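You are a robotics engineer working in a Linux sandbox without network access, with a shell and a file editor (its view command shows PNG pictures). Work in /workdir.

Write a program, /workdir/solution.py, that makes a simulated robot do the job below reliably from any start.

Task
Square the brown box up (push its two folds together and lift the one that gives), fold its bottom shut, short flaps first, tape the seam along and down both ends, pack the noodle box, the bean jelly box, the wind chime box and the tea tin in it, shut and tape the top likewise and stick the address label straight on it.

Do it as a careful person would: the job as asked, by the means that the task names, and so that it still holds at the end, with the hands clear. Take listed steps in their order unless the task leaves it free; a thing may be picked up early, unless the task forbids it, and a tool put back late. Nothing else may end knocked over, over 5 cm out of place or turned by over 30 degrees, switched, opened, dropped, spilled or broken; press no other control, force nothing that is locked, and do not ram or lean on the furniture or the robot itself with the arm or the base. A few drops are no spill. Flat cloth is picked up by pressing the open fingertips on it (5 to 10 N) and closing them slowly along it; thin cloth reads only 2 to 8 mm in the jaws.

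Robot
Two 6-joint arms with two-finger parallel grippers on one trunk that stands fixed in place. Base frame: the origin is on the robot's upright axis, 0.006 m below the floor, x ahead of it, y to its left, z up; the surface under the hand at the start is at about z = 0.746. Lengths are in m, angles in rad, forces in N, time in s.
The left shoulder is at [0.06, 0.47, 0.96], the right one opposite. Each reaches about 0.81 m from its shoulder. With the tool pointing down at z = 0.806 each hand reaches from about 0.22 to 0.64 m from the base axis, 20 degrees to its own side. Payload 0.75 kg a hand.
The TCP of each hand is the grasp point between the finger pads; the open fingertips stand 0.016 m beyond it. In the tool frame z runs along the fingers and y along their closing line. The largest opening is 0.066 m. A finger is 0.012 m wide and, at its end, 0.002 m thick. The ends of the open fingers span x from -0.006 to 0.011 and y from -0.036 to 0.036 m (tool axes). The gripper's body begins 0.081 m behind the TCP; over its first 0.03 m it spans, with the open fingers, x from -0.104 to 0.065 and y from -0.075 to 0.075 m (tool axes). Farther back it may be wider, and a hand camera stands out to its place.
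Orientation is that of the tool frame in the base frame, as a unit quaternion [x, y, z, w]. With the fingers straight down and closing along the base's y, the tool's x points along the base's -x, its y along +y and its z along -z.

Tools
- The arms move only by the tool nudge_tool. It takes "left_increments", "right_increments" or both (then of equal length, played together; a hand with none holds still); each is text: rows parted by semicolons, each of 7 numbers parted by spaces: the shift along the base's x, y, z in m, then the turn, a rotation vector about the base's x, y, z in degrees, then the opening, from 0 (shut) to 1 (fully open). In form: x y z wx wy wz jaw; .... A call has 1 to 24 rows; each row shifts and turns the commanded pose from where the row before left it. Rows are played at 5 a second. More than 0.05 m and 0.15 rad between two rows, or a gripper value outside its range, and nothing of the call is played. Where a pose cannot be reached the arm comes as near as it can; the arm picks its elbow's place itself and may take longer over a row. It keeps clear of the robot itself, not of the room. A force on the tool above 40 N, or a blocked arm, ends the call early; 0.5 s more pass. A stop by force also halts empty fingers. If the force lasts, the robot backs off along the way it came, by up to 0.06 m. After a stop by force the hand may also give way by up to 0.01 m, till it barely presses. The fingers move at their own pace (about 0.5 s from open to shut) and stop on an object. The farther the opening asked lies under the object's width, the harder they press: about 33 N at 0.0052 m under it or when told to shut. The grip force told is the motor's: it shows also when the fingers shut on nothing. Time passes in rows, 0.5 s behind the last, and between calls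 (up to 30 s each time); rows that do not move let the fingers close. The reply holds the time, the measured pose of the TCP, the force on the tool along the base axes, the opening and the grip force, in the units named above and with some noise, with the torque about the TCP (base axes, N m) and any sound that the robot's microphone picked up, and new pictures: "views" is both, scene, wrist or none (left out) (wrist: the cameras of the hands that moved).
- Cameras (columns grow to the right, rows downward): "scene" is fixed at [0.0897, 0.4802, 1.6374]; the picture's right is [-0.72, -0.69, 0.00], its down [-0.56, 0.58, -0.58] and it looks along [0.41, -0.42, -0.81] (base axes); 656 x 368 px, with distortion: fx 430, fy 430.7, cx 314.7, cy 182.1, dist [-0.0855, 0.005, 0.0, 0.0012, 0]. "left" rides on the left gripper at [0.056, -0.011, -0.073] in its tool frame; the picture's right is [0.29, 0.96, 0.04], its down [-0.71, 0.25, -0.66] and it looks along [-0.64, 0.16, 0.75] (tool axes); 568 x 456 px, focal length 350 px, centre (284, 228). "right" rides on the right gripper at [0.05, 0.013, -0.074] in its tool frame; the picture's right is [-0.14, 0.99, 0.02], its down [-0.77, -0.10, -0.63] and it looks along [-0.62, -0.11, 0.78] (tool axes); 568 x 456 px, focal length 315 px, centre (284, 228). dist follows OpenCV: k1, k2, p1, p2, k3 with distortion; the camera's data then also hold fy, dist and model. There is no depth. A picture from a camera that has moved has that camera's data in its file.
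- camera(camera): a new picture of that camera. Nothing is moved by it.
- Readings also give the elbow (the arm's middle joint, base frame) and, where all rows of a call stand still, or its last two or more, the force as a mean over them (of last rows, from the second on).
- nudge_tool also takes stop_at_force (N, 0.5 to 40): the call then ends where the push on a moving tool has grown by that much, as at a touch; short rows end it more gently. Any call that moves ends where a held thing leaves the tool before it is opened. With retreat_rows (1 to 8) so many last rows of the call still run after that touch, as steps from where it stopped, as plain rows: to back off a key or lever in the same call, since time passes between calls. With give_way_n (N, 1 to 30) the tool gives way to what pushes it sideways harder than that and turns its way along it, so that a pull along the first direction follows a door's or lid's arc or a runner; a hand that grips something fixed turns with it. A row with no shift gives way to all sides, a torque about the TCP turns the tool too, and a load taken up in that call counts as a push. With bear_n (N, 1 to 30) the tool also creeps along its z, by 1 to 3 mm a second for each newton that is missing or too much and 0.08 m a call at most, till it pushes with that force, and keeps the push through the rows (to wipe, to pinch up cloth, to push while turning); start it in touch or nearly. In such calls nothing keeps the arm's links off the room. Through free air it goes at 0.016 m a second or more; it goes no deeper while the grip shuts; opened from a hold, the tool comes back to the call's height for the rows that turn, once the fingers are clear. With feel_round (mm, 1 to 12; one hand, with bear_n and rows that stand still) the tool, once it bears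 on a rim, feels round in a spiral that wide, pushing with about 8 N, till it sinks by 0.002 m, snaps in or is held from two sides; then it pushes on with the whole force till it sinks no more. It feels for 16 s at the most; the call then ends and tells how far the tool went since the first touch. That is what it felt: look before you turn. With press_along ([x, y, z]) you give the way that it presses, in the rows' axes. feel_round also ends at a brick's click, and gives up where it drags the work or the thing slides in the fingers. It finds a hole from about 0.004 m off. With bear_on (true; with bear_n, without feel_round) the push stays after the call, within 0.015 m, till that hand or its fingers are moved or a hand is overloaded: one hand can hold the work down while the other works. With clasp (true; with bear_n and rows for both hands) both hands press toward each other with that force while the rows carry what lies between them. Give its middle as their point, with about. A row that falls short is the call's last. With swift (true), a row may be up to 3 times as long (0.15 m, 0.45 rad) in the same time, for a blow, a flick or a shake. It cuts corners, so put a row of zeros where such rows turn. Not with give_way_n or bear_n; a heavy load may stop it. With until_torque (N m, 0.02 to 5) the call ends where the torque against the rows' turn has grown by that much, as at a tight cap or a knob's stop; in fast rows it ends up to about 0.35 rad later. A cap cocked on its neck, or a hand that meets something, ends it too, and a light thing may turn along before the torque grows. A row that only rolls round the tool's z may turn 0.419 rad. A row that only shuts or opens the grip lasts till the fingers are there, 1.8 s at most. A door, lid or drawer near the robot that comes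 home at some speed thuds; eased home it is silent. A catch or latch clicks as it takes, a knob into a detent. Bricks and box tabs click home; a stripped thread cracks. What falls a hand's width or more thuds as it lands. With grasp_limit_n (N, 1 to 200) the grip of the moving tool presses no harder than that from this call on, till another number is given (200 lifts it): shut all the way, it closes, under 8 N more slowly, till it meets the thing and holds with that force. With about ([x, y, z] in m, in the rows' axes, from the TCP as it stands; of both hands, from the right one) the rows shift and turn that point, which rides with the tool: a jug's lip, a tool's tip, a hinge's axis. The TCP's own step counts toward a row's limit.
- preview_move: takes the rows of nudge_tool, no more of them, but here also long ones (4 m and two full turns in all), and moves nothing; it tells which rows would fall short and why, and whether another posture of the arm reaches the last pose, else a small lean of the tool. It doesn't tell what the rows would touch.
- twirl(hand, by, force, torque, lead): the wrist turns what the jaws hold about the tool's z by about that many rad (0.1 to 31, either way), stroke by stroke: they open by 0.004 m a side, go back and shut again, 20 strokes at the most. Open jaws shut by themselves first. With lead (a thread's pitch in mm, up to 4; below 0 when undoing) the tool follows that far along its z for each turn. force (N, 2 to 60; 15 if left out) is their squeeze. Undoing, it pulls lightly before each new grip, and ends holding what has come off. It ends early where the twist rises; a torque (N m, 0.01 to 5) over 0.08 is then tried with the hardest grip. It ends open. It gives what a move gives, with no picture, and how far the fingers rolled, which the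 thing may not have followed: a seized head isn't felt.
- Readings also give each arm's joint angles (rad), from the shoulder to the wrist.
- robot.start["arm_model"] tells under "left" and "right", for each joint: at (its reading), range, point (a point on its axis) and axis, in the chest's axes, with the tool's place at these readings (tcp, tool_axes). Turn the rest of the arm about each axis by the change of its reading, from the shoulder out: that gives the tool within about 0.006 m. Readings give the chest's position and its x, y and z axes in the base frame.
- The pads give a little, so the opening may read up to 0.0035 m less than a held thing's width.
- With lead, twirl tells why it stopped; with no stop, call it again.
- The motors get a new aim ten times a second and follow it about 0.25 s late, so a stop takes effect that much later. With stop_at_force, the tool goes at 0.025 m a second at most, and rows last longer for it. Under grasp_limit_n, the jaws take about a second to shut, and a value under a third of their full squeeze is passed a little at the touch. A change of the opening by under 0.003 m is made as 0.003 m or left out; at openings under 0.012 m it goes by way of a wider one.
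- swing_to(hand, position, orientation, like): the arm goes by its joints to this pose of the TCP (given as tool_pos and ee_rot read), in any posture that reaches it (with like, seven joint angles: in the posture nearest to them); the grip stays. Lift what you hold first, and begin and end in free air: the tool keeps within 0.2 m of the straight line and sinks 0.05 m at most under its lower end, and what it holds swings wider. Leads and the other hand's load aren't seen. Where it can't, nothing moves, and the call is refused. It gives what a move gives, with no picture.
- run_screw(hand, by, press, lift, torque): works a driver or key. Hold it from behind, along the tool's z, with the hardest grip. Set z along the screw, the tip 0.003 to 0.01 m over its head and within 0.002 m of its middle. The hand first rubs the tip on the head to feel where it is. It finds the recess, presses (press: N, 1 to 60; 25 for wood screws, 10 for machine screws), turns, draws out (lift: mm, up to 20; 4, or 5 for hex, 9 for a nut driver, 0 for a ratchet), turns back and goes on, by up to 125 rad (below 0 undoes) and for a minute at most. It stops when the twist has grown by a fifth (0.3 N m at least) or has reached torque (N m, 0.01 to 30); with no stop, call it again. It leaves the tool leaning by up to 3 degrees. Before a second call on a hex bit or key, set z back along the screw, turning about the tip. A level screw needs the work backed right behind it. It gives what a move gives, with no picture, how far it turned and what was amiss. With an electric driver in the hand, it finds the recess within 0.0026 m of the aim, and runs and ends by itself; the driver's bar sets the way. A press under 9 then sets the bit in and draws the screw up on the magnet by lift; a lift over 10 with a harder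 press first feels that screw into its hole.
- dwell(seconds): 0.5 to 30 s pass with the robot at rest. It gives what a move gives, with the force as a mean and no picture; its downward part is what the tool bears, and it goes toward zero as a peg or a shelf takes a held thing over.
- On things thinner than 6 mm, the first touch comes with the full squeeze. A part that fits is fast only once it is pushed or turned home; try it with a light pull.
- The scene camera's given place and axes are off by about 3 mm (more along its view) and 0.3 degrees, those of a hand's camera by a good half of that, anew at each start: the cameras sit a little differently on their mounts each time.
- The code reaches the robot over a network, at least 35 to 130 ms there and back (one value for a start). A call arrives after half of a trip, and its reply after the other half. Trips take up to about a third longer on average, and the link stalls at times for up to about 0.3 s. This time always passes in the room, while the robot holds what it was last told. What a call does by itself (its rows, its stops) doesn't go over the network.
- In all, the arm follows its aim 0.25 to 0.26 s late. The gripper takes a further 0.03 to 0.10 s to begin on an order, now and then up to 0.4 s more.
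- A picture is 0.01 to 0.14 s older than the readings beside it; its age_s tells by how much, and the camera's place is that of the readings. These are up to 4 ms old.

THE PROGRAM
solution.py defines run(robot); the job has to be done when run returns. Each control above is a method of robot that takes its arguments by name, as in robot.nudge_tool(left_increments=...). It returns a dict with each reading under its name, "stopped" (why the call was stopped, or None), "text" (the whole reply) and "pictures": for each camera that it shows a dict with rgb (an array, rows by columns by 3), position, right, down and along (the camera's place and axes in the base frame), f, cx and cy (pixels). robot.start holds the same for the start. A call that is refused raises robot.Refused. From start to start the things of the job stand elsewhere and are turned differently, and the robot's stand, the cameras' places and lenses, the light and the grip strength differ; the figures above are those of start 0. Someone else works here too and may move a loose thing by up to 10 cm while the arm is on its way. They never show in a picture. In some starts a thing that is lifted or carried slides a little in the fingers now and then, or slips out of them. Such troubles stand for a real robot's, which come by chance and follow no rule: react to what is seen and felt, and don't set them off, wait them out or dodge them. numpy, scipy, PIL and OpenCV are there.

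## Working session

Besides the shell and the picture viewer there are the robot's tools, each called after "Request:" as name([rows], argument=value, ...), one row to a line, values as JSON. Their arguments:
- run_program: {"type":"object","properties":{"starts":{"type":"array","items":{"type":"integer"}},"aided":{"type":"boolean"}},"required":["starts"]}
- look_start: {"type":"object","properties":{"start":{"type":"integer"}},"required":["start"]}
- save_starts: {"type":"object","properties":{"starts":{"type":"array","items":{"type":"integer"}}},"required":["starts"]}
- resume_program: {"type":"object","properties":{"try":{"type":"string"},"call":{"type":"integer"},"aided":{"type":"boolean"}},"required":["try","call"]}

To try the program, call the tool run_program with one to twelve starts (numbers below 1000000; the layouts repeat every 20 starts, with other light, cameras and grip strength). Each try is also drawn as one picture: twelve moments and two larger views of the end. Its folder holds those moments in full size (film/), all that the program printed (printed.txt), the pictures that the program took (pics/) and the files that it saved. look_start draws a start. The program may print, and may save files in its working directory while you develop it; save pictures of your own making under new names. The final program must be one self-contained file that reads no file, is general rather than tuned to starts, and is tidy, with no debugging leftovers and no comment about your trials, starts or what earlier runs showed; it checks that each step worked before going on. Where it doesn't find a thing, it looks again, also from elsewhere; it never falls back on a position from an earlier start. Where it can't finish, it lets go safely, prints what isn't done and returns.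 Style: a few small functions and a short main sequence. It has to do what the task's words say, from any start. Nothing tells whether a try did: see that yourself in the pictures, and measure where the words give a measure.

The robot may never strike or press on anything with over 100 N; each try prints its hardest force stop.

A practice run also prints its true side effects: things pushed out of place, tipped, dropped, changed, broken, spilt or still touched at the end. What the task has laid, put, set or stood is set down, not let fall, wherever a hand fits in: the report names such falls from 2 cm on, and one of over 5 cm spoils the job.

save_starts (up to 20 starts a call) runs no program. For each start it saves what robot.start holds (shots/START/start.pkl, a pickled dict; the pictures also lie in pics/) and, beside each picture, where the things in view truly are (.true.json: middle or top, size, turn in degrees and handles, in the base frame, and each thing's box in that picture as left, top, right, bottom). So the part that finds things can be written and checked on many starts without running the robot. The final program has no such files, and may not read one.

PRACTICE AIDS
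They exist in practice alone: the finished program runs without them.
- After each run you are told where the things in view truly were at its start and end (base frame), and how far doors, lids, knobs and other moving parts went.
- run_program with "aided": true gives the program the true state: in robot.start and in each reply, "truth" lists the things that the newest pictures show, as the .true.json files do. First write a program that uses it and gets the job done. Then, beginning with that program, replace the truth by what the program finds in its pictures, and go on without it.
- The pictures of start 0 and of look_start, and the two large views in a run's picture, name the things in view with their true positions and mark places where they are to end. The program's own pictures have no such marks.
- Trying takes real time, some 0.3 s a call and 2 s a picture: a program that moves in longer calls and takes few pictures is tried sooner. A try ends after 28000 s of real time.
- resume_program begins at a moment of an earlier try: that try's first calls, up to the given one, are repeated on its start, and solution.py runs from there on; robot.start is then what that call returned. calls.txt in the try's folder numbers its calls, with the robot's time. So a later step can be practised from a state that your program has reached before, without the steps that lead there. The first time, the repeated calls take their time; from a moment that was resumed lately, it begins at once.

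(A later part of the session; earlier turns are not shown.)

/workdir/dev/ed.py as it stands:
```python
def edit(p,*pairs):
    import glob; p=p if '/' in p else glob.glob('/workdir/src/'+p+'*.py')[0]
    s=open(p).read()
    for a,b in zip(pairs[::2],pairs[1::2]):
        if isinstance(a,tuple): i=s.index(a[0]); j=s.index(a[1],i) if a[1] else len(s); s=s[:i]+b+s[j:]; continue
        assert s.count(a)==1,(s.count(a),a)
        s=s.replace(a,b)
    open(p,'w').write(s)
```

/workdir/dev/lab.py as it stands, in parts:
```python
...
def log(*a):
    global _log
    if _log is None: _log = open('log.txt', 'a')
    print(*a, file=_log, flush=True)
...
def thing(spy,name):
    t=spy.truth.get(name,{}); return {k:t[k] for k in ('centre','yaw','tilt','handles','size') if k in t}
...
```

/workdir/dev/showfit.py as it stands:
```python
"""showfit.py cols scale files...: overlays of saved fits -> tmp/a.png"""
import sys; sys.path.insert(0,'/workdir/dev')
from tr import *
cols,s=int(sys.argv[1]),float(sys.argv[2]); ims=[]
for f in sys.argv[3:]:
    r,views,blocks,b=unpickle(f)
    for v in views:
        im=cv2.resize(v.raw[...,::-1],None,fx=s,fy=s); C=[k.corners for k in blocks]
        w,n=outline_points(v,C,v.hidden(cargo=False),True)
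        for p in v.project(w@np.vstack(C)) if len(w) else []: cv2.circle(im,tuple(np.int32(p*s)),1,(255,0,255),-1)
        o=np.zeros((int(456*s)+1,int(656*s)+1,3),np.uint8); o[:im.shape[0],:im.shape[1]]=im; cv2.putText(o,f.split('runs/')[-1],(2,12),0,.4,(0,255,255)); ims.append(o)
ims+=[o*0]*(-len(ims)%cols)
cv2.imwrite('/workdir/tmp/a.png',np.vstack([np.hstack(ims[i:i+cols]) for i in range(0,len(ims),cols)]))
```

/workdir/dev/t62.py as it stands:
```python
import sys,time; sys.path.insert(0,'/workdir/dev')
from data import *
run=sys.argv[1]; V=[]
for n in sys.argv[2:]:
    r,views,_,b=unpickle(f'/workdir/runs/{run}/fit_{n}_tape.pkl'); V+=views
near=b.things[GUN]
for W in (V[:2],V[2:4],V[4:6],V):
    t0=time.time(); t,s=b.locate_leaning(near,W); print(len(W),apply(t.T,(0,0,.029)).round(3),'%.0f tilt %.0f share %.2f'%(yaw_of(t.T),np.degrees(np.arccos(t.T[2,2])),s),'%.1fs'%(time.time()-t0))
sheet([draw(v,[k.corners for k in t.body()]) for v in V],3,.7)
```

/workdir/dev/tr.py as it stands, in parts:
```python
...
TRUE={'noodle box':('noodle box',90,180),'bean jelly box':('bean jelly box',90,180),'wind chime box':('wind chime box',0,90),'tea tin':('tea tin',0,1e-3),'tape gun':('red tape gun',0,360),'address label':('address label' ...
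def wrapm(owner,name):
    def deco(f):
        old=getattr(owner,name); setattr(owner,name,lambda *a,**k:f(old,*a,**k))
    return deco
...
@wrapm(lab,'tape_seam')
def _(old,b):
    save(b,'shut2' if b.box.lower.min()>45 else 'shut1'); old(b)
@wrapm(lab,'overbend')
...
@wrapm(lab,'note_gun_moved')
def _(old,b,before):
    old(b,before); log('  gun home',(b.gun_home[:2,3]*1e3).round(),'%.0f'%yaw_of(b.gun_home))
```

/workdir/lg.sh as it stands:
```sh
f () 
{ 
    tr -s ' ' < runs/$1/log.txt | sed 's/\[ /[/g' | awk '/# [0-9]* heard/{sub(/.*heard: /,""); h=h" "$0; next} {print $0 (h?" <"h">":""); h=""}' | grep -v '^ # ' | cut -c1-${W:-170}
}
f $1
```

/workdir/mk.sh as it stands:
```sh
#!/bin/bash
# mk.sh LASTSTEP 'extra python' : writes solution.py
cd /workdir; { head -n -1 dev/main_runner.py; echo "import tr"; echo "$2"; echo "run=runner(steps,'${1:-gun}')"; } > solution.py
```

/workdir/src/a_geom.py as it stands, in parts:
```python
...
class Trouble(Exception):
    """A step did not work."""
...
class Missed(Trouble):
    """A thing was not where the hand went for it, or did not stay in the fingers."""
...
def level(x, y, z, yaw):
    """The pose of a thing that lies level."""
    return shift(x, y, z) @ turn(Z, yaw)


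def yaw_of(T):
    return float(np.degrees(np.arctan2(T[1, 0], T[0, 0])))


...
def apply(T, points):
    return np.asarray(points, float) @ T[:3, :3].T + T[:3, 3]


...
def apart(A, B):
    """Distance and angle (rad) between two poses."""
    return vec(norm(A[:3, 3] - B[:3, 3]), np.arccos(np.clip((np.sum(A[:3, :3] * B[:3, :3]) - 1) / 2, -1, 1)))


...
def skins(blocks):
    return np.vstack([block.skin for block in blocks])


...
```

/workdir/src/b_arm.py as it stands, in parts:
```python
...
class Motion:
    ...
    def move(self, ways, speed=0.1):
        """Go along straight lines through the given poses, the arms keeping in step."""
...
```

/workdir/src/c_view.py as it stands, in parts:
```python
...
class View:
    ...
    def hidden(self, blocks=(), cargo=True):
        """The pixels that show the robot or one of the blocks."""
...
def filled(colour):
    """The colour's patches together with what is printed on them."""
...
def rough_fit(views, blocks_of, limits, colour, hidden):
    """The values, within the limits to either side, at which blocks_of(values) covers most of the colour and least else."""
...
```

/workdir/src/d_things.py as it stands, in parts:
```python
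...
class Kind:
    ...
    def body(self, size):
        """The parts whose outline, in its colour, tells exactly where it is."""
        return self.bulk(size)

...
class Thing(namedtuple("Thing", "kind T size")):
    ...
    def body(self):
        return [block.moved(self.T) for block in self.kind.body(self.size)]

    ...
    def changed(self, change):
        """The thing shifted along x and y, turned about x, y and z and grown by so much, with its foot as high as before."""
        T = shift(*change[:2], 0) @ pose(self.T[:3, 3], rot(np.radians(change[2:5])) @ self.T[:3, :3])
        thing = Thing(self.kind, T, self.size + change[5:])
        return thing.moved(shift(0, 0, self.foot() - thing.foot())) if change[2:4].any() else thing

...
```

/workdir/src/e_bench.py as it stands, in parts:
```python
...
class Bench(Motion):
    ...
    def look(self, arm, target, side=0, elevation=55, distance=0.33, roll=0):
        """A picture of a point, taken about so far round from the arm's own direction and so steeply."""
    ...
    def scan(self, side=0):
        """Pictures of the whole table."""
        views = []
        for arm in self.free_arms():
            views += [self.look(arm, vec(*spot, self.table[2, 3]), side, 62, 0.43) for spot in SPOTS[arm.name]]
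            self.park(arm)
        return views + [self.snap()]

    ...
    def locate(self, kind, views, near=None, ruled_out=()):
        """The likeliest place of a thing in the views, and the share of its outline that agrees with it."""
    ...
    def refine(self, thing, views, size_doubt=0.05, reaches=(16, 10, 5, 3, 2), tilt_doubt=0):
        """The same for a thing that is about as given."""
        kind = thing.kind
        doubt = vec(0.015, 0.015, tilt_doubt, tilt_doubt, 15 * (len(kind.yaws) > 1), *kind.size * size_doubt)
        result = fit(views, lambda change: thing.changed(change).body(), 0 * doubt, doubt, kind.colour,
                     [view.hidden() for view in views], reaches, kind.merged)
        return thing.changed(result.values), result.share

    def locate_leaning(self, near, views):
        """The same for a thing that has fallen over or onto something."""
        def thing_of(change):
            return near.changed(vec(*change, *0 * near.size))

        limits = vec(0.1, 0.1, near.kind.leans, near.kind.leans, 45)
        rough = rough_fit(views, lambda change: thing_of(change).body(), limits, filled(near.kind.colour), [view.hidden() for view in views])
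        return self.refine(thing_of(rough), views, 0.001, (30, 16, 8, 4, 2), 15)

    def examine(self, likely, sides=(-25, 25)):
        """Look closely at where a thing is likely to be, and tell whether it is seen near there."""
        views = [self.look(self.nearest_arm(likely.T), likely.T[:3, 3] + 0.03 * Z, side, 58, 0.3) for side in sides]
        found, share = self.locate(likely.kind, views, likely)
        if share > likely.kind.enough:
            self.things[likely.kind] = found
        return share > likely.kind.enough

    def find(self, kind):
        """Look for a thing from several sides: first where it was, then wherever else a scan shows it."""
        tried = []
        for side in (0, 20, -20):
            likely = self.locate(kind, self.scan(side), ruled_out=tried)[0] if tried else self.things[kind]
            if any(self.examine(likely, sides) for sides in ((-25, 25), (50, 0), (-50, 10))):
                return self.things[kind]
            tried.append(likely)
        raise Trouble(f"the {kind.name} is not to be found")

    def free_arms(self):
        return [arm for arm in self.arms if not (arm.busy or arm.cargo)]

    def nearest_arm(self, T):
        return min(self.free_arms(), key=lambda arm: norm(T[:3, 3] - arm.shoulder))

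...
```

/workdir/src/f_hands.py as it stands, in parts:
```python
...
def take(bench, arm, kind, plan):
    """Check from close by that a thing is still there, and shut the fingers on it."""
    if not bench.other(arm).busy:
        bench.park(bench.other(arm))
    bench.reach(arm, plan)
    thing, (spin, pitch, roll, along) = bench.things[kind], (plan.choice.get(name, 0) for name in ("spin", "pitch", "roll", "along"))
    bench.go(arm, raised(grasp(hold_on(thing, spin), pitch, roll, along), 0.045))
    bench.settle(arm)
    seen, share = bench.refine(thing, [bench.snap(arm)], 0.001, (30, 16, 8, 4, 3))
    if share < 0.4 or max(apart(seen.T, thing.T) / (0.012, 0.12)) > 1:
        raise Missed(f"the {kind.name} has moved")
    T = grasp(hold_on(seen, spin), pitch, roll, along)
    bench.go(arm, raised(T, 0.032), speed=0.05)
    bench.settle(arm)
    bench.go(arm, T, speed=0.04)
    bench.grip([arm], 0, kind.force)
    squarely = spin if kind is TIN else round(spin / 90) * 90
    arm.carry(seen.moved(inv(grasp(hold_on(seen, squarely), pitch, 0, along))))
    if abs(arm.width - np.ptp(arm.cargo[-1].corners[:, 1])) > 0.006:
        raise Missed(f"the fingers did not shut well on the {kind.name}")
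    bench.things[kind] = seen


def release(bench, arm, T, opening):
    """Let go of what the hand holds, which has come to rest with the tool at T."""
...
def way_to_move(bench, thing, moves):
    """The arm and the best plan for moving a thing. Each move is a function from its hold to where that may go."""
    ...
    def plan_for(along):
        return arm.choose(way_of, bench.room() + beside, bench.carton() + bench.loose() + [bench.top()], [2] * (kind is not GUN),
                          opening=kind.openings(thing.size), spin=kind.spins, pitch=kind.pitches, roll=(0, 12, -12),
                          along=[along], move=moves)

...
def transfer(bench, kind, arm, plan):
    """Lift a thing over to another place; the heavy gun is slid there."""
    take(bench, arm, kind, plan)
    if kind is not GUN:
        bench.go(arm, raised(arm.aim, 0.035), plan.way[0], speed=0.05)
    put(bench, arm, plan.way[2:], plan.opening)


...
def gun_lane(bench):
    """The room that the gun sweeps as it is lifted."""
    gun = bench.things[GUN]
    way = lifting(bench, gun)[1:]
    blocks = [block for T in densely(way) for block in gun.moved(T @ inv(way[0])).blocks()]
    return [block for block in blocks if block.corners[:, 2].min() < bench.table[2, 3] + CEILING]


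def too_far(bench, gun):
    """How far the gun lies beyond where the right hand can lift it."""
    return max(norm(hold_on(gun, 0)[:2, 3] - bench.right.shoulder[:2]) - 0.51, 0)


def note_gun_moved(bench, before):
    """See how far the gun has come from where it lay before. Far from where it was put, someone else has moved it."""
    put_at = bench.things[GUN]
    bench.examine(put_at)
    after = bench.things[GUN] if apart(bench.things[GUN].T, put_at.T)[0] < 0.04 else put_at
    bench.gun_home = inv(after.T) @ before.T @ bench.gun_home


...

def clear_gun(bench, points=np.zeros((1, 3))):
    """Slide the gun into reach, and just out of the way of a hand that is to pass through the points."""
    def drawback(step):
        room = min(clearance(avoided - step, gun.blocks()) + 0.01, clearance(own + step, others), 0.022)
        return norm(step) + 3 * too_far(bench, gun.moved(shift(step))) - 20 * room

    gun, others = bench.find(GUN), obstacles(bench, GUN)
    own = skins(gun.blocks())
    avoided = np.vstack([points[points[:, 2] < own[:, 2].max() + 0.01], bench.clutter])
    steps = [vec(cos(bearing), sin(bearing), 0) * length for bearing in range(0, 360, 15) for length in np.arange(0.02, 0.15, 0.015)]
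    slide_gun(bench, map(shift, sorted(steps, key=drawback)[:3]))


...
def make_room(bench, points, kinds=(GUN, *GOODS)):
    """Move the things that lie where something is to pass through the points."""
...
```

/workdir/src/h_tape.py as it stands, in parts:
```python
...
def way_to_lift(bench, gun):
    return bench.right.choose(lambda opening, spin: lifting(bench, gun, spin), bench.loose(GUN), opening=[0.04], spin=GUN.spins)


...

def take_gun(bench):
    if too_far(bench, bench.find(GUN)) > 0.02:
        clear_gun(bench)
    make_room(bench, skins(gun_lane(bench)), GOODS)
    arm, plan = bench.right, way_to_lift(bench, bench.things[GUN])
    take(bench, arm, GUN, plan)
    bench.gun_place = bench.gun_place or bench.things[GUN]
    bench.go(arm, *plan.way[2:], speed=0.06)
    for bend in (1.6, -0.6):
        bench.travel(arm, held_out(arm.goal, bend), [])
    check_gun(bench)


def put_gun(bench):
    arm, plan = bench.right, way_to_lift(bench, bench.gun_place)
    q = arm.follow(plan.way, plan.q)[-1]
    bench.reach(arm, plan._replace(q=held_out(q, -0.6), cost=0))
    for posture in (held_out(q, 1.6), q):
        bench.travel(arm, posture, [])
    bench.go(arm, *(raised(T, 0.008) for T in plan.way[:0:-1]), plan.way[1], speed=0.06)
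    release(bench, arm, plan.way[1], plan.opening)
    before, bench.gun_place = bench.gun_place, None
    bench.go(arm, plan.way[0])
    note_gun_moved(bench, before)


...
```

```bash
cd /workdir && cat > tmp/e1.py <<'EOF'
import sys; sys.path.insert(0,'/workdir/dev')
from ed import edit
edit('e',
('    def locate_leaning(self, near, views):','    def free_arms'),
'''    def locate_leaning(self, near, views):
        """The same for a thing that has fallen over or onto something."""
        def thing_of(change):
            return flat.changed(vec(*change, *0 * near.size))

        kind, flat = near.kind, near._replace(T=level(*near.T[:2, 3], self.table[2, 3], yaw_of(near.T)))
        rough = rough_fit(views, lambda change: thing_of(change).body(), vec(0.1, 0.1, kind.leans, kind.leans, 45),
                          filled(kind.colour), [view.hidden() for view in views])
        return self.refine(thing_of(rough), views, 0.001, (30, 16, 8, 4, 2), 15)

    def examine(self, likely):
        """Look closely at where a thing is likely to be, from ever more sides, and tell whether it is seen near there."""
        kind, views = likely.kind, []
        for sides in ((-25, 25), (50, 0), (-50, 10), ()):
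            views += [self.look(self.nearest_arm(likely.T), likely.T[:3, 3] + 0.03 * Z, side, 58, 0.3) for side in sides]
            found, share = self.locate(kind, views[-2:], likely) if sides else self.locate_leaning(likely, views)
            if share > kind.enough:
                self.things[kind] = found
                return True
        return False

    def find(self, kind):
        """Look for a thing: first where it was, then wherever else a scan shows it."""
        tried = []
        for side in (0, 20, -20):
            likely = self.locate(kind, self.scan(side), ruled_out=tried)[0] if tried else self.things[kind]
            if self.examine(likely):
                return self.things[kind]
            tried.append(likely)
        raise Trouble(f"the {kind.name} is not to be found")

''')
edit('f',
'''        raise Missed(f"the fingers did not shut well on the {kind.name}")
    bench.things[kind] = seen
''','''        raise Missed(f"the fingers did not shut well on the {kind.name}")
    bench.things[kind] = seen
    if kind is GUN and not bench.gun_place:
        bench.gun_place = seen
''',
('def note_gun_moved','def clear_gun'),
'''def note_gun_moved(bench):
    """See how far the gun has come from where it was taken. Far from where it was put, someone else has moved it."""
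    put_at = bench.things[GUN]
    bench.examine(put_at)
    after = bench.things[GUN] if apart(bench.things[GUN].T, put_at.T)[0] < 0.04 else put_at
    bench.gun_home, bench.gun_place = inv(after.T) @ bench.gun_place.T @ bench.gun_home, None


def slide_gun(bench, moves):
    transfer(bench, GUN, *way_to_move(bench, bench.things[GUN], [move.dot for move in moves]))
    note_gun_moved(bench)


''')
edit('h',
('def take_gun','    bench.go(arm, *plan.way[2:], speed=0.06)'),
'''def take_gun(bench):
    gun = bench.find(GUN)
    if bench.gun_place and gun.T[2, 2] < cos(6):
        slide_gun(bench, [bench.gun_place.T @ inv(gun.T)])
    if too_far(bench, bench.things[GUN]) > 0.02:
        clear_gun(bench)
    make_room(bench, skins(gun_lane(bench)), GOODS)
    arm, plan = bench.right, way_to_lift(bench, bench.things[GUN])
    take(bench, arm, GUN, plan)
''',
'''    before, bench.gun_place = bench.gun_place, None
    bench.go(arm, plan.way[0])
    note_gun_moved(bench, before)
''','''    bench.go(arm, plan.way[0])
    note_gun_moved(bench)
''')
edit('/workdir/dev/tr.py','''def _(old,b,before):
    old(b,before); log(''','''def _(old,b):
    old(b); log(''')
open('/workdir/dev/tr.py','a').write('''@wrapm(Bench,'locate_leaning')
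def _(old,b,near,views):
    t,s=old(b,near,views); log('  leaning',t.kind.name,apply(t.T,(0,0,.029)).round(3),'yaw %.0f tilt %.0f share %.2f'%(yaw_of(t.T),np.degrees(np.arccos(t.T[2,2])),s),thing(b.robot,TRUE[t.kind.name][0])); return t,s
''')
EOF
python3 tmp/e1.py && grep -n "note_gun_moved\|examine\|gun_place" dev/dry.py; python3 dev/t62.py 170_start62 $(ls runs/170_start62/fit_*_tape.pkl | sed 's/.*fit_//; s/_.*//' | awk '$1>320' | head -3); ./mk.sh bottom 'tr.VERBOSE=True'; grep 170_start62 ckpt/index.txt
```

```text
2 [ 0.392 -0.46   0.81 ] -28 tilt 45 share 0.13 0.4s
2 [ 0.433 -0.467  0.799] -24 tilt 27 share 0.61 0.3s
2 [ 0.425 -0.466  0.808] -26 tilt 22 share 0.34 0.4s
6 [ 0.433 -0.466  0.799] -24 tilt 27 share 0.59 0.9s
survey 170_start62 74 115.4_1.9260_0.9372_5.8320
lay 170_start62 95 173.7_1.6569_0.9405_5.0650
pushed 170_start62 215 410.6_1.3208_1.0009_5.9880
square 170_start62 240 471.4_1.4231_1.0941_6.6800
stand 170_start62 256 513.1_1.5263_1.2214_7.2400
short 170_start62 272 561.2_1.5222_1.2144_7.2710
turn 170_start62 290 591.4_1.5258_1.2187_7.2510
shut1 170_start62 303 615.2_1.3368_1.2180_7.3370
shut1 170_start62 480 857.9_1.3304_1.2174_7.5340
shut1 170_start62 637 1069.9_1.3258_1.2158_7.7300
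```

Request:
resume_program(try="170_start62", call=303, aided=true)

```text
start 62: the program ran to its end; ended at 674 s after 38 calls; force stops 0; side effects: gift box back bottom is still touched; gift box front bottom is still touched; picture: runs/171_start62/film.png
truly, at the start (base frame, m): brown box middle [0.487, -0.015, 0.735], turned -111.0 degrees; noodle box middle [0.429, 0.162, 0.75], turned -95.0 degrees; brown box inside top [0.446, 0.001, 0.817], turned -111.0 degrees; bean jelly box middle [0.382, 0.294, 0.749], turned 29.0 degrees; wind chime box middle [0.638, 0.335, 0.762], turned 141.0 degrees; tea tin middle [0.292, -0.268, 0.768], turned -104.0 degrees; address label middle [0.606, 0.189, 0.808], turned -100.0 degrees; brown box back bottom flap middle [0.345, -0.132, 0.745], turned to 0.0 degrees (shut 90.0, open 0.0); brown box back wall middle [0.431, -0.164, 0.745], turned to 178.0 degrees (shut 90.0, open 0.0); brown box front bottom flap middle [0.402, 0.017, 0.735], turned to 0.0 degrees (shut 90.0, open 0.0); brown box right wall middle [0.418, -0.197, 0.738], turned to 2.0 degrees (shut 90.0, open 0.0); brown box left bottom flap middle [0.418, 0.049, 0.742], turned to 0.0 degrees (shut 90.0, open 0.0); brown box left wall middle [0.5, 0.018, 0.742], turned to 2.0 degrees (shut 90.0, open 0.0); brown box back top flap middle [0.516, -0.197, 0.745], turned to 0.0 degrees (shut 90.0, open 0.0); brown box right top flap middle [0.5, -0.228, 0.738], turned to -0.0 degrees (shut 90.0, open 0.0); brown box front top flap middle [0.573, -0.047, 0.735], turned to 0.0 degrees (shut 90.0, open 0.0)
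truly, at the end (base frame, m): brown box middle [0.396, -0.107, 0.865], turned -29.0 degrees; noodle box middle [0.494, 0.267, 0.75], turned 173.0 degrees; brown box inside top [0.435, -0.035, 0.909], turned -29.0 degrees; bean jelly box middle [0.382, 0.294, 0.749], turned 29.0 degrees; wind chime box middle [0.638, 0.335, 0.762], turned 141.0 degrees; tea tin middle [0.358, -0.481, 0.768], turned -50.0 degrees; address label middle [0.606, 0.189, 0.808], turned -100.0 degrees; brown box left bottom flap middle [0.366, 0.005, 0.912], turned to 89.7 degrees (shut 90.0, open 0.0); brown box back bottom flap middle [0.449, 0.004, 0.916], turned to 89.6 degrees (shut 90.0, open 0.0); brown box front bottom flap middle [0.416, -0.071, 0.916], turned to 89.9 degrees (shut 90.0, open 0.0); brown box left wall middle [0.33, 0.023, 0.865], turned to 92.2 degrees (shut 90.0, open 0.0); brown box back wall middle [0.469, 0.04, 0.865], turned to 87.8 degrees (shut 90.0, open 0.0); brown box right bottom flap middle [0.499, -0.071, 0.912], turned to 89.7 degrees (shut 90.0, open 0.0); brown box right wall middle [0.535, -0.089, 0.865], turned to 92.2 degrees (shut 90.0, open 0.0); red tape gun middle [0.443, -0.467, 0.792], turned -23.0 degrees; brown box left top flap middle [0.33, 0.023, 0.777], turned to -0.0 degrees (shut 90.0, open 0.0)
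truly, parts that move: brown box back bottom flap turns from 90 (shut) to 0 (open) degrees: 0 at the start, -0.6 to 90.3 on the way, 89.6 at the end; brown box back wall turns from 90 (shut) to 0 (open) degrees: 178 at the start, 45 to 178 on the way, 87.8 at the end; brown box front bottom flap turns from 90 (shut) to 0 (open) degrees: 0 at the start, -0.9 to 90.3 on the way, 89.9 at the end; brown box right wall turns from 90 (shut) to 0 (open) degrees: 2 at the start, 2 to 135 on the way, 92.2 at the end; brown box left bottom flap turns from 90 (shut) to 0 (open) degrees: 0 at the start, 0 to 147.5 on the way, 89.7 at the end; brown box left wall turns from 90 (shut) to 0 (open) degrees: 2 at the start, 2 to 135 on the way, 92.2 at the end; brown box back top flap turns from 90 (shut) to 0 (open) degrees: 0 at the start, 0 to 1.4 on the way, 0.8 at the end; brown box right top flap turns from 90 (shut) to 0 (open) degrees: -0 at the start, -0 to -0 on the way, -0 at the end
```

```bash
cd /workdir && W=330 ./lg.sh 171_start62
```

```text
CKPT shut1 171_start62 304 t=616
 locate tape [-5 -1 -1] 0.46 near
 plan right 0.02 open=0.04 spin=180 
 close tape [-10 0 -1] z1 [56] change [-4.6 0.9]
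 ! 319 a move was cut short: stopped in row 13 (right hand): the held thing left the tool; the commanded pose is now the measured one
 locate tape [-2 -3 10] 0.19 near
 locate tape [-6 9 -12] 0.22 near
 locate tape [-9 -9 16] 0.23 near
 close tape [-20 -5 -1] z74 [60] change [17.7 -5.8]
 leaning tape gun [0.434 -0.467 0.798] yaw -24 tilt 27 share 0.61 {'centre': [0.443, -0.467, 0.792], 'yaw': -23.0, 'tilt': 26, 'handles': [[0.356, -0.447, 0.827]], 'size': [0.307, 0.125, 0.058]}
 slide gun
 plan right 3.90 open=0.04 spin=170 pitc=-30 roll=0 alon=0 (card 30@0 strain -0.00@0/5 d=0.370 q=[0.3 0. 2. 2.6 -1.2 0.9]; gap -4@4)
FAIL Trouble('the right hand has no room or no reach') tape_seam:172>again:84>take_gun:40>slide_gun:179>transfer:123>take:42>reach:58
```

```bash
cd /workdir && ls runs/171_start62/*.pkl && python3 dev/showfit.py 3 0.8 runs/171_start62/fit_31*_tape.pkl runs/171_start62/fit_31*close.pkl runs/171_start62/fit_32*_tape.pkl
```

```text
runs/171_start62/fit_310_tape.pkl
runs/171_start62/fit_315_close.pkl
runs/171_start62/fit_329_tape.pkl
runs/171_start62/fit_335_tape.pkl
runs/171_start62/fit_341_close.pkl
runs/171_start62/fit_341_tape.pkl
```

View /workdir/tmp/a.png

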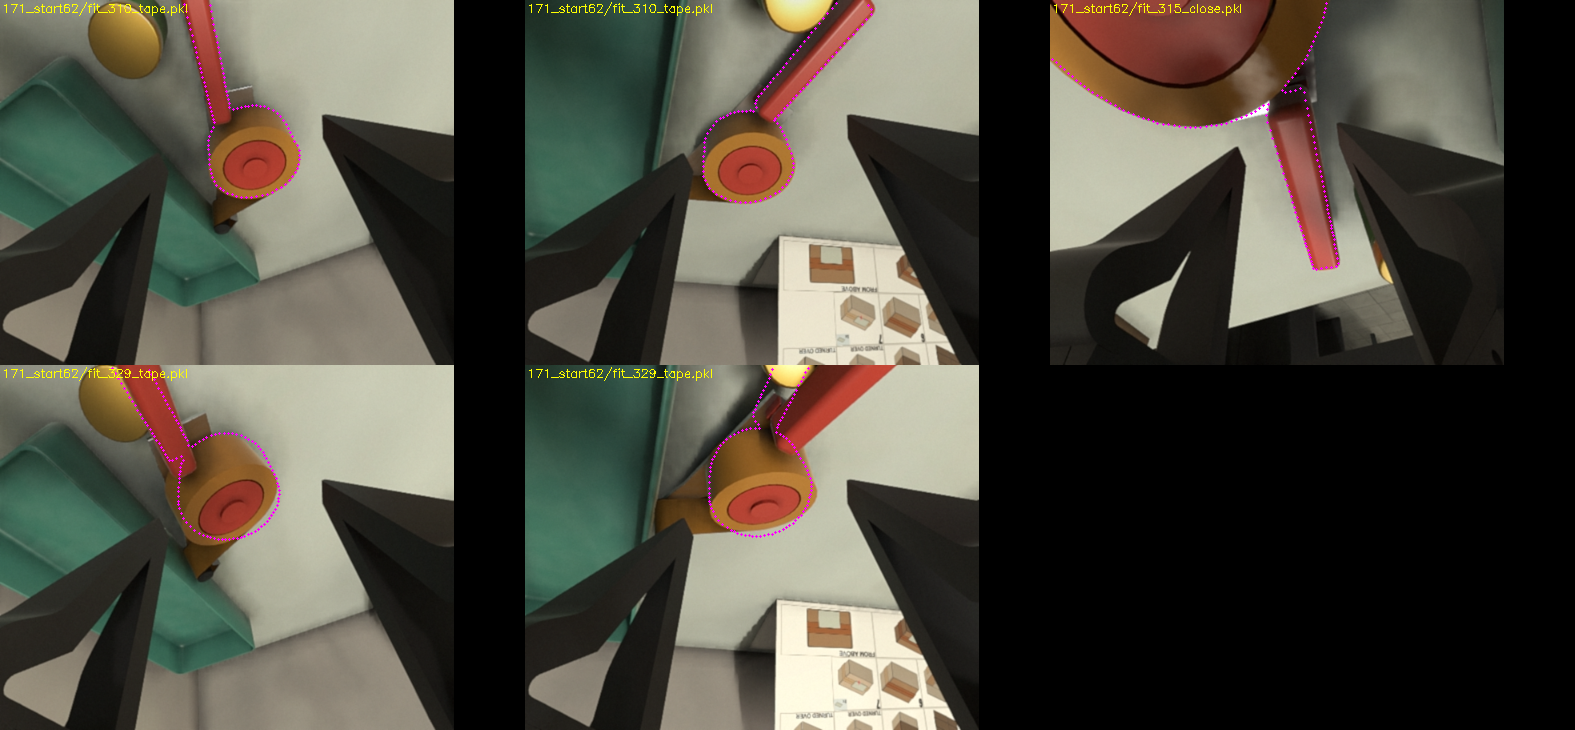

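```bash
cd /workdir && cat > tmp/e2.py <<'EOF'
import sys; sys.path.insert(0,'/workdir/dev')
from ed import edit
edit('d','''    leans = 40  # how far it may lean after a fall
''','''    leans = 40  # how far it may lean after a fall
    other_hold = 0.0  # how far along it may be taken where its usual hold is hard to get at
''','''size=vec(0.17, 0.05, 0.032))''','''size=vec(0.17, 0.05, 0.032), other_hold=-0.033)''',
'''size=vec(0.125, 0.044, 0.03))''','''size=vec(0.125, 0.044, 0.03), other_hold=-0.033)''',
'''hold=lambda size: vec(-0.033, -0.017, 0.021))''','''hold=lambda size: vec(-0.033, -0.017, 0.021), other_hold=0.05)''')
edit('f','''    if plan.cost > 1.3 and kind in (NOODLES, JELLY):
        plan = min(plan, plan_for(-0.033), key=lambda plan: plan.cost)''','''    if plan.cost > 1.3 and kind.other_hold:
        plan = min(plan, plan_for(kind.other_hold), key=lambda plan: plan.cost)''')
EOF
python3 tmp/e2.py
```

```text
(no output)
```

Request:
resume_program(try="170_start62", call=303, aided=true)

```text
start 62: the program ran to its end; ended at 680 s after 33 calls; force stops 0; side effects: gift box back bottom is still touched; gift box front bottom is still touched; picture: runs/172_start62/film.png
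truly, at the start (base frame, m): brown box middle [0.487, -0.015, 0.735], turned -111.0 degrees; noodle box middle [0.429, 0.162, 0.75], turned -95.0 degrees; brown box inside top [0.446, 0.001, 0.817], turned -111.0 degrees; bean jelly box middle [0.382, 0.294, 0.749], turned 29.0 degrees; wind chime box middle [0.638, 0.335, 0.762], turned 141.0 degrees; tea tin middle [0.292, -0.268, 0.768], turned -104.0 degrees; address label middle [0.606, 0.189, 0.808], turned -100.0 degrees; brown box back bottom flap middle [0.345, -0.132, 0.745], turned to 0.0 degrees (shut 90.0, open 0.0); brown box back wall middle [0.431, -0.164, 0.745], turned to 178.0 degrees (shut 90.0, open 0.0); brown box front bottom flap middle [0.402, 0.017, 0.735], turned to 0.0 degrees (shut 90.0, open 0.0); brown box right wall middle [0.418, -0.197, 0.738], turned to 2.0 degrees (shut 90.0, open 0.0); brown box left bottom flap middle [0.418, 0.049, 0.742], turned to 0.0 degrees (shut 90.0, open 0.0); brown box left wall middle [0.5, 0.018, 0.742], turned to 2.0 degrees (shut 90.0, open 0.0); brown box back top flap middle [0.516, -0.197, 0.745], turned to 0.0 degrees (shut 90.0, open 0.0); brown box right top flap middle [0.5, -0.228, 0.738], turned to -0.0 degrees (shut 90.0, open 0.0); brown box front top flap middle [0.573, -0.047, 0.735], turned to 0.0 degrees (shut 90.0, open 0.0)
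truly, at the end (base frame, m): brown box middle [0.396, -0.107, 0.865], turned -29.0 degrees; noodle box middle [0.494, 0.267, 0.75], turned 173.0 degrees; brown box inside top [0.435, -0.035, 0.909], turned -29.0 degrees; bean jelly box middle [0.382, 0.294, 0.749], turned 29.0 degrees; wind chime box middle [0.638, 0.335, 0.762], turned 141.0 degrees; tea tin middle [0.36, -0.481, 0.768], turned -50.0 degrees; address label middle [0.606, 0.189, 0.808], turned -100.0 degrees; brown box left bottom flap middle [0.366, 0.005, 0.912], turned to 89.7 degrees (shut 90.0, open 0.0); brown box back bottom flap middle [0.449, 0.004, 0.916], turned to 89.5 degrees (shut 90.0, open 0.0); brown box front bottom flap middle [0.415, -0.071, 0.915], turned to 89.9 degrees (shut 90.0, open 0.0); brown box right bottom flap middle [0.498, -0.071, 0.912], turned to 89.7 degrees (shut 90.0, open 0.0); brown box right wall middle [0.535, -0.089, 0.865], turned to 92.2 degrees (shut 90.0, open 0.0); brown box front top flap middle [0.396, -0.106, 0.773], turned to 0.6 degrees (shut 90.0, open 0.0); brown box right top flap middle [0.535, -0.09, 0.777], turned to -0.3 degrees (shut 90.0, open 0.0); box leaflet middle [0.837, -0.163, 0.866], turned -89.0 degrees; label feeder middle [0.631, 0.185, 0.771], turned -100.0 degrees
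truly, parts that move: brown box back bottom flap turns from 90 (shut) to 0 (open) degrees: 0 at the start, 0 to 90.3 on the way, 89.5 at the end; brown box back wall turns from 90 (shut) to 0 (open) degrees: 178 at the start, 178 to 178 on the way, 178 at the end; brown box front bottom flap turns from 90 (shut) to 0 (open) degrees: 0 at the start, 0 to 90.3 on the way, 89.9 at the end; brown box right wall turns from 90 (shut) to 0 (open) degrees: 2 at the start, 2 to 92.3 on the way, 92.2 at the end; brown box left bottom flap turns from 90 (shut) to 0 (open) degrees: 0 at the start, 0 to 90 on the way, 89.7 at the end; brown box left wall turns from 90 (shut) to 0 (open) degrees: 2 at the start, 2 to 92.3 on the way, 92.2 at the end; brown box back top flap turns from 90 (shut) to 0 (open) degrees: 0 at the start, 0 to 0 on the way, 0 at the end; brown box right top flap turns from 90 (shut) to 0 (open) degrees: -0 at the start, -0.3 to -0 on the way, -0.3 at the end
```

```bash
cd /workdir && W=230 ./lg.sh 172_start62
```

```text
loaded /workdir/ckpt/616.4_1.3368_1.2183_7.3370.pkl 615.2_1.3368_1.2183_7.3370
CKPT shut1 172_start62 305 t=616
 locate tape [-4 -1 -1] 0.45 near
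 locate tape [-5 0 0] 0.46 near
 plan right 0.03 open=0.04 spin=180 
 close tape [-10 0 -1] z1 [52] change [-5. -0.4]
 hold [58, 57, 26] [3.2 -0.9 -4. 0. -3.8 -0.8]
 plan right 0.30 open=0 far=-3 near=78 
 hold [64, 30, 16] [0.6 -0.2 -2.9 0.1 -0.2 -1.1]
 ! 337 a move was cut short: stopped in row 16 (right hand): the held thing left the tool; the commanded pose is now the measured one < thud stopped in row 16 (right hand): the held thing left the tool; the commanded pose is now t
FAIL Missed('a move was cut short: stopped in row 16 (right hand): the held thing left the tool; the commanded pose is now the measured one') tape_seam:173>run_tape:143>roll:100>go:344>move:341>play:329>call:300
```

View /workdir/runs/172_start62/film.png

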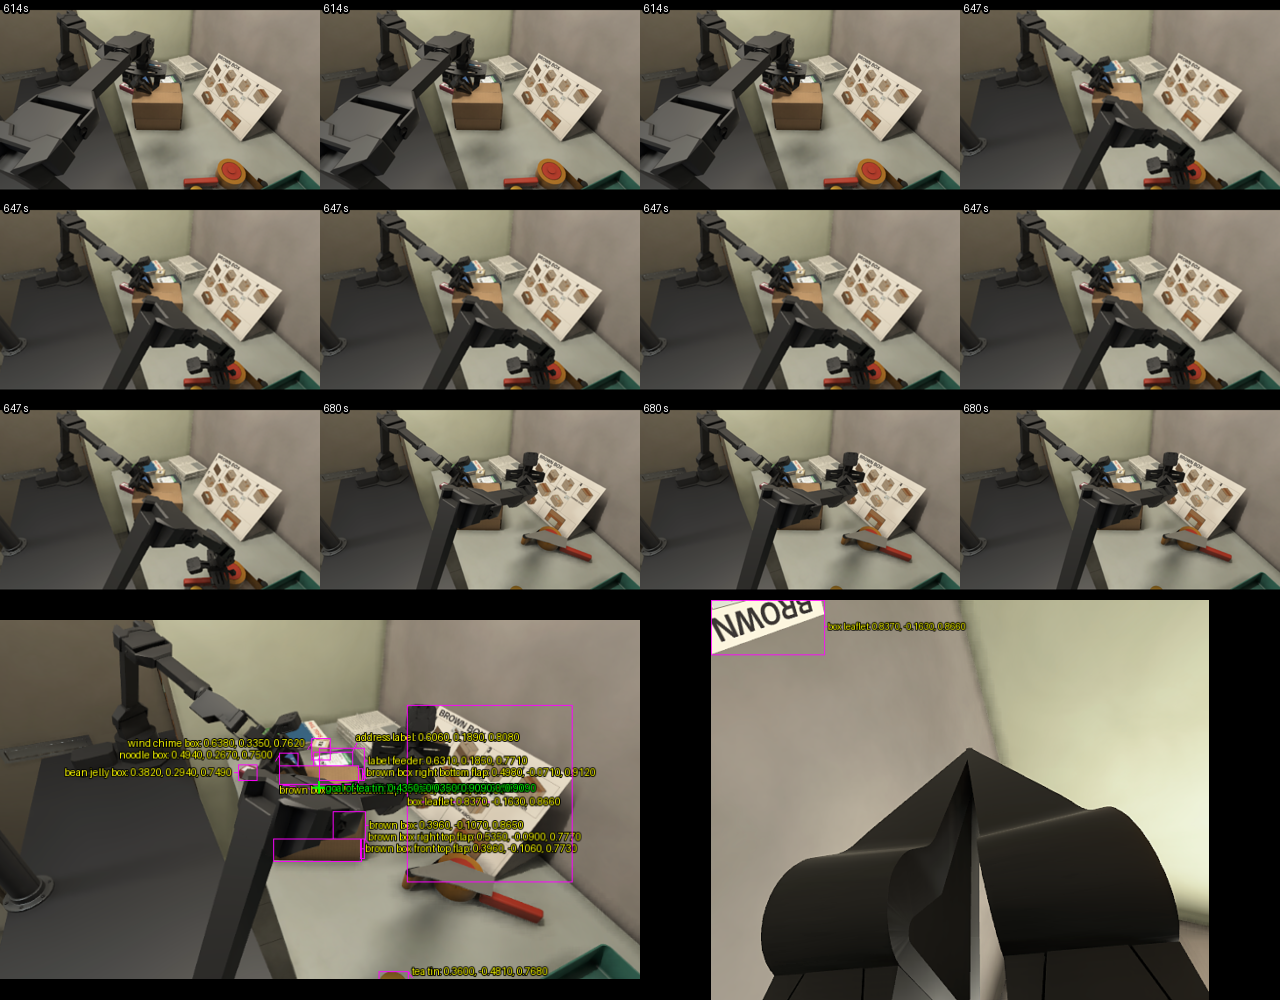

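```bash
cd /workdir && tail -14 runs/172_start62/calls.txt | cut -c1-150; grep -l "left the tool" runs/*/log.txt | while read f; do echo "$f: $(grep -B3 -m3 '^  ! .*left the tool' $f | grep -v '^  #' | cut -c1-60 | tr -s ' \n' ' ')"; done | cut -c1-330 | tail -30
```

```text
323 645.9 s nudge_tool
324 647.3 s nudge_tool
325 651.9 s nudge_tool
326 656.1 s nudge_tool
327 660.8 s nudge_tool
328 661.9 s dwell
329 662.0 s camera
330 667.6 s nudge_tool
331 672.4 s nudge_tool
332 673.5 s dwell
333 673.7 s camera
334 674.9 s dwell
335 675.0 s camera
336 679.6 s nudge_tool
runs/136_start11/log.txt:  box [88] moved [-9. 12.] -3 c=44 [0 0 0 0] err [-5. -7. 1 CKPT pushed 136_start11 122 t=242 ! 133 a move was cut short: stopped in row 3 (right hand): 
runs/139_start12/log.txt:  close noodle [ 1 2 -1] z0 [92] change [ 0.4 -0.2] to [0.39 0.29] ! 139 a move was cut short: stopped in row 3 (right hand): 
runs/139_start6/log.txt:  box [79, 86] moved [14. 4.] 2 c=32 [0 0 0 0] err [ 0. -3. CKPT pushed 139_start6 156 t=322 ! 165 a move was cut short: stopped in row 3 (right hand): box [15, 16, 83, 83] moved [-16. 79.] -7 c=82 [0 0 0 0] e CKPT pushed 139_start6 191 t=399 ! 196 a move was cut short: stopped in row 2 (right hand): ! 19
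runs/139_start7/log.txt:  box [93] moved [-0. -4.] 0 c=33 [0 0 0 0] err [ 2. 2. -1. CKPT pushed 139_start7 92 t=179 ! 101 a move was cut short: stopped in row 3 (right hand): 
runs/140_start7/log.txt:  1/1 #114 c=67.9 fold [0.438 0.007] z [ 3.2 152.3] tips-f 1/1 #117 c=80.9 fold [0.438 0.006] z [ 3.6 162.3] tips-f ! 118 a move was cut short: stopped in row 3 (right hand): 
runs/141_start7/log.txt:  plan left 0.06 open=0 back=12 plan right 0.02 open=0 back=0 ! 102 a move was cut short: stopped in row 3 (right hand): -- plan left 0.06 open=0 back=12 plan right 0.37 open=0 back=0 (card -2@13 strain 0.78@14/2 ! 153 a move was cut short: stopped in row 2 (right hand): 
runs/142_start13/log.txt:  plan left 0.64 open=0 back=12 (card 30@0 strain 0.17@14/20 plan right 0.61 open=0 back=0 (card -2@14 strain 0.93@14/2 ! 218 a move was cut short: stopped in row 2 (right hand): 
runs/143_start13/log.txt:  plan left 0.02 open=0 back=0 plan right 0.02 open=0 back=0 ! 167 a move was cut short: stopped in row 3 (right hand): 
runs/149_start0/log.txt:  locate tea [2 1 0] 0.76 near close tea [2 1 0] z0 [75] change [-0.2 0.4] ! 78 a move was cut short: stopped in row 5 (right hand): 
runs/149_start3/log.txt:  box [85] moved [-10. -6.] -0 c=32 [0 0 0 0] err [ 3. -0. CKPT pushed 149_start3 133 t=255 ! 142 a move was cut short: stopped in row 3 (right hand): 
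runs/153_start14/log.txt:  box [87] moved [-5. -6.] -0 c=33 [0 0 0 0] err [ 3. -3. 4 CKPT pushed 153_start14 172 t=323 ! 181 a move was cut short: stopped in row 3 (right hand): 
runs/153_start15/log.txt:  box [76, 77] moved [-2. -4.] -0 c=32 [0 0 0 0] err [3. 4. CKPT pushed 153_start15 159 t=308 ! 168 a move was cut short: stopped in row 3 (right hand): 
runs/153_start18/log.txt:  locate tape [0 1 1] 0.76 near close tape [0 1 1] z-0 [54] change [-0.4 -0.3] ! 511 a move was cut short: stopped in row 9 (right hand): 
runs/159_start22/log.txt:  box [91] moved [11. 6.] 4 c=30 [0 0 0 0] err [-5. -3. 3. CKPT pushed 159_start22 163 t=286 ! 172 a move was cut short: stopped in row 3 (right hand): 
runs/159_start24/log.txt:  box [90] moved [ 1. -5.] 0 c=32 [0 0 0 0] err [ 5. -3. -0. CKPT pushed 159_start24 131 t=238 ! 140 a move was cut short: stopped in row 3 (right hand): 
runs/159_start36/log.txt:  locate tea [3 0 0] 0.82 near close tea [3 0 0] z-1 [84] change [-0.1 -0.4] ! 96 a move was cut short: stopped in row 7 (right hand): -- locate tea [4 1 0] 0.76 near close tea [4 0 0] z-1 [83] change [-0.5 -0.5] ! 129 a move was cut short: stopped in row 10 (right hand) 
runs/163_start26/log.txt:  plan left 0.03 open=0.0607 spin=0 pitc=0 roll=0 alon=0 close noodle [ 0 -1 0] z-2 [92] change [-0.1 -1. ] ! 79 a move was cut short: stopped in row 8 (left hand): t 
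runs/165_start20/log.txt:  plan right 0.03 open=0.0632 spin=0 pitc=0 roll=0 alon=0 close tea [3 1 0] z-2 [78] change [-0.5 -0.2] ! 97 a move was cut short: stopped in row 10 (right hand): -- plan left 0.73 open=0.066 spin=0 pitc=10 roll=0 alon=0 (c close chime [-1 4 1] z-2 [86] change [-0.5 -0.2] ! 507 a move was cut short: stop
runs/165_start28/log.txt:  plan left 0.02 open=0 back=0 plan right 0.02 open=0 back=0 ! 156 a move was cut short: stopped in row 3 (right hand): 
runs/166_start32/log.txt:  plan left 0.02 open=0 back=0 plan right 0.02 open=0 back=0 ! 144 a move was cut short: stopped in row 3 (right hand): 
runs/166_start35/log.txt:  plan left 0.03 open=0 back=0 plan right 0.05 open=0 back=0 ! 162 a move was cut short: stopped in row 3 (right hand): 
runs/166_start37/log.txt:  plan left 0.03 open=0 back=0 plan right 0.03 open=0 back=0 ! 184 a move was cut short: stopped in row 3 (right hand): 
runs/169_start24/log.txt:  plan left 0.03 open=0 back=0 plan right 0.05 open=0 back=0 ! 151 a move was cut short: stopped in row 2 (right hand): 
runs/169_start31/log.txt:  plan left 0.02 open=0 back=0 plan right 0.04 open=0 back=0 ! 193 a move was cut short: stopped in row 3 (right hand): 
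runs/169_start54/log.txt:  plan left 0.03 open=0 back=0 plan right 0.13 open=0 back=0 ! 157 a move was cut short: stopped in row 3 (right hand): 
runs/169_start58/log.txt:  plan left 0.03 open=0 back=0 plan right 0.03 open=0 back=0 ! 150 a move was cut short: stopped in row 1 (right hand): 
runs/170_start62/log.txt:  plan right 0.02 open=0.04 spin=180 close tape [-10 0 -1] z1 [51] change [-5. 1.1] ! 318 a move was cut short: stopped in row 13 (right hand) 
runs/170_start63/log.txt:  plan left 0.03 open=0 back=0 plan right 0.33 open=0 back=0 (card 26@2 strain 0.75@14/20 ! 177 a move was cut short: stopped in row 3 (right hand): 
runs/171_start62/log.txt:  plan right 0.02 open=0.04 spin=180 close tape [-10 0 -1] z1 [56] change [-4.6 0.9] ! 319 a move was cut short: stopped in row 13 (right hand) 
runs/172_start62/log.txt:  plan right 0.30 open=0 far=-3 near=78 hold [64, 30, 16] [ 0.6 -0.2 -2.9 0.1 -0.2 -1.1] ! 337 a move was cut short: stopped in row 16 (right hand) 
```

```bash
cd /workdir && cat dev/dry.py | cut -c1-260; cat dev/plot.py | cut -c1-200; cat dry.sh; grep FAIL tmp/d100.txt | cut -c1-20
```

```text
"""Kinematics-only run with true places: python3 dev/dry.py first last [layouts]"""
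import sys,os,time; sys.path.insert(0,'/workdir/dev'); sys.path.insert(0,'/workdir')
os.makedirs('/workdir/tmp/dry',exist_ok=True); os.chdir('/workdir/tmp/dry')
import lab; from data import *
import solution, tr; tr.TRACE.clear()
tr.log=lambda *a: OUT.append(' '.join(map(str,a)).strip()); tr.VERBOSE='-v' in sys.argv; args=[a for a in sys.argv[1:] if a!='-v']
class Fake:
    class Refused(Exception): pass
    def __init__(s,start): s.start=start; s.state=dict(start); s.t=0; s.n=0; s.truth={}
    def out(s,dt):
        s.t+=dt; s.n+=1
        for a in s.b.arms:
            s.state[a.name+'_joint angles']=np.insert(a.wanted,2,0); s.state[a.name+'_gripper_width']=a.opening; s.state[a.name+'_grasp_force']=22
            if a.opening==0:
                for t in s.b.things.values():
                    if norm(apply(t.T,t.kind.hold(t.size) if t.kind is not LABEL else (0,0,9))-apply(a.aim,TIP[:3,3]))<.035: s.state[a.name+'_gripper_width']=t.blocks()[-1].size[1]
                if a.cargo: s.state[a.name+'_gripper_width']=a.width
        return dict(s.state,text='',stopped=None)
    def swing_to(s,**k): return s.out(2)
    def nudge_tool(s,**k): return s.out(.6+max(v.count(';')+1 for v in k.values() if isinstance(v,str))/5)
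    def dwell(s,seconds): return s.out(seconds)
Bench.snap=lambda b,arm=None: None
Bench.locate=lambda b,kind,views,near=None,**k:(b.things[kind],1)
Bench.refine=lambda b,t,*a:(t,1)
def fb(b,**k):
    for a in b.free_arms():
        b.look(a,b.box.T[:3,3],0,45,.38)
    return b.box
Bench.find_box=fb
if os.path.exists('/workdir/dev/dry_more.py'): exec(open('/workdir/dev/dry_more.py').read())
names=list(solution.steps); QUIET=[]
CACHE=args[0][0]=='+'; args[0]=args[0].lstrip('+')
if ':' in args[0]: first,args[0]=args[0].split(':'); QUIET=names[:names.index(first)]
if 'square' in QUIET: solution.steps['square']=lambda b: setattr(b,'box',lying_carton(*(apply(b.box.T,(.1,0,0))[:2]*(0,1)+(b.work_spot[0],0)),b.table[2,3],yaw_of(b.box.T),90))
SURVEYS={int(l.split()[1].split('start')[1])%20:l.split()[1] for l in open('/workdir/ckpt/index.txt') if l.startswith('survey')}
for s in map(int,args[1:] or range(20)):
    OUT=[]; f=Fake(pickle.load(open(f'/workdir/shots/{s%20}/start.pkl','rb'))); b=f.b=Bench(f); t0=time.time(); o=ckpt('survey',SURVEYS[s%20]); M=BASE; o.find_clutter(unpickle(f'/workdir/runs/{SURVEYS[s%20]}/scan.pkl')[0])
    if s>=20 or os.environ.get('SEED'):
        g=np.random.default_rng(s+1000*int(os.environ.get('SEED',0))); M=turn(Z,g.uniform(-7,6))@shift(g.uniform(.21,.37),g.uniform(-.02,.02),g.uniform(.73,.752))@inv(o.table); OUT.append('edge %.2f'%(M@o.table)[0,3])
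    b.box=o.box.at(M@o.box.T); b.table=M@o.table; b.things={k:t.moved(M) for k,t in o.things.items()}; b.clutter=apply(M,o.clutter)
    if s>=100: made_up(b,s); b.robot=None; dump((b,{k:v for k,v in f.state.items() if k!='pictures'}),f'{s}_survey.pkl'); b.robot=f
    for a in b.arms: b.swing(a,PARKED)
    try:
        if CACHE: name='load'; b,f.state=unpickle(f'{s}_{QUIET[-1]}.pkl'); b.robot=f; f.b=b
        for name in names[len(QUIET) if CACHE else 1:names.index(args[0])+1]:
            k=len(OUT); solution.steps[name](b)
            b.robot=None; dump((b,{k:v for k,v in f.state.items() if k!='pictures'}),f'{s}_{name}.pkl'); b.robot=f
            OUT[:]=[o for o in OUT if not o.startswith(('>',)+('aside','to [','by [','bring','slide')*(not tr.VERBOSE))]
            if len(OUT)>k: OUT.insert(k,f'[{name}]')
            if name in QUIET and name!='lay': del OUT[k:]
    except Exception as e: OUT.append(f'FAIL [{name}] {e} @'+'>'.join(x.name for x in traceback.extract_tb(e.__traceback__) if '/src/' in x.filename))
    print(s,'t=%.0f cpu=%.0f'%(f.t,time.time()-t0),' | '.join(OUT),flush=True)
import sys; sys.path.insert(0,'/workdir/dev')
from tr import *
def plot(b,extra=()):
    im=np.full((560,360,3),255,np.uint8); px=lambda P:np.int32(np.c_[(np.asarray(P)[:,0]-.1)*420,(.66-np.asarray(P)[:,1])*420])
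    for p in px(b.clutter): cv2.circle(im,p,1,(170,170,170))
    for B,c in [(k,(0,120,200)) for k in b.carton()]+[(k,(200,0,0)) for k in b.loose()]+[(k,(0,160,0)) for k in opened_box(b).blocks()]+[(b.top(),(0,0,0))]+[(k,(0,0,255)) for k in extra]:
        cv2.polylines(im,[cv2.convexHull(px(B.corners))],True,c)
    for a in b.arms: cv2.circle(im,px([a.shoulder])[0],int(.5*420),(255,0,255))
    return im
if __name__=='__main__':
    ims=[plot(unpickle(f'/workdir/tmp/dry/{n}.pkl')[0]) for n in sys.argv[1:]]
    cv2.imwrite('/workdir/tmp/a.png',np.hstack(ims))
#!/bin/bash
# all layouts on two processors
cd /workdir; export OMP_NUM_THREADS=1 OPENBLAS_NUM_THREADS=1
python3 dev/dry.py "$@" 0 1 2 3 4 5 6 7 8 9 > tmp/d0.txt 2>&1 & python3 dev/dry.py "$@" 10 11 12 13 14 15 16 17 18 19 > tmp/d1.txt 2>&1; wait; cat tmp/d0.txt tmp/d1.txt | sed 's/ q=\[[^]]*\];//g; s/plan //g; s/open=0.0/o/g; s/ d=0.[0-9]*//g; s/t=[0-9]* cpu=//; s/ | /|/g; s/strain/s/g; s/gap 30@0//g; s/card 30@0//g; s/the \([a-z]*\) hand has no room or no reach//' | cut -c1-${W:-400}
122 t=407 cpu=26 edg
126 t=11 cpu=22 edge
130 t=372 cpu=38 edg
144 t=492 cpu=34 edg
152 t=12 cpu=11 edge
```

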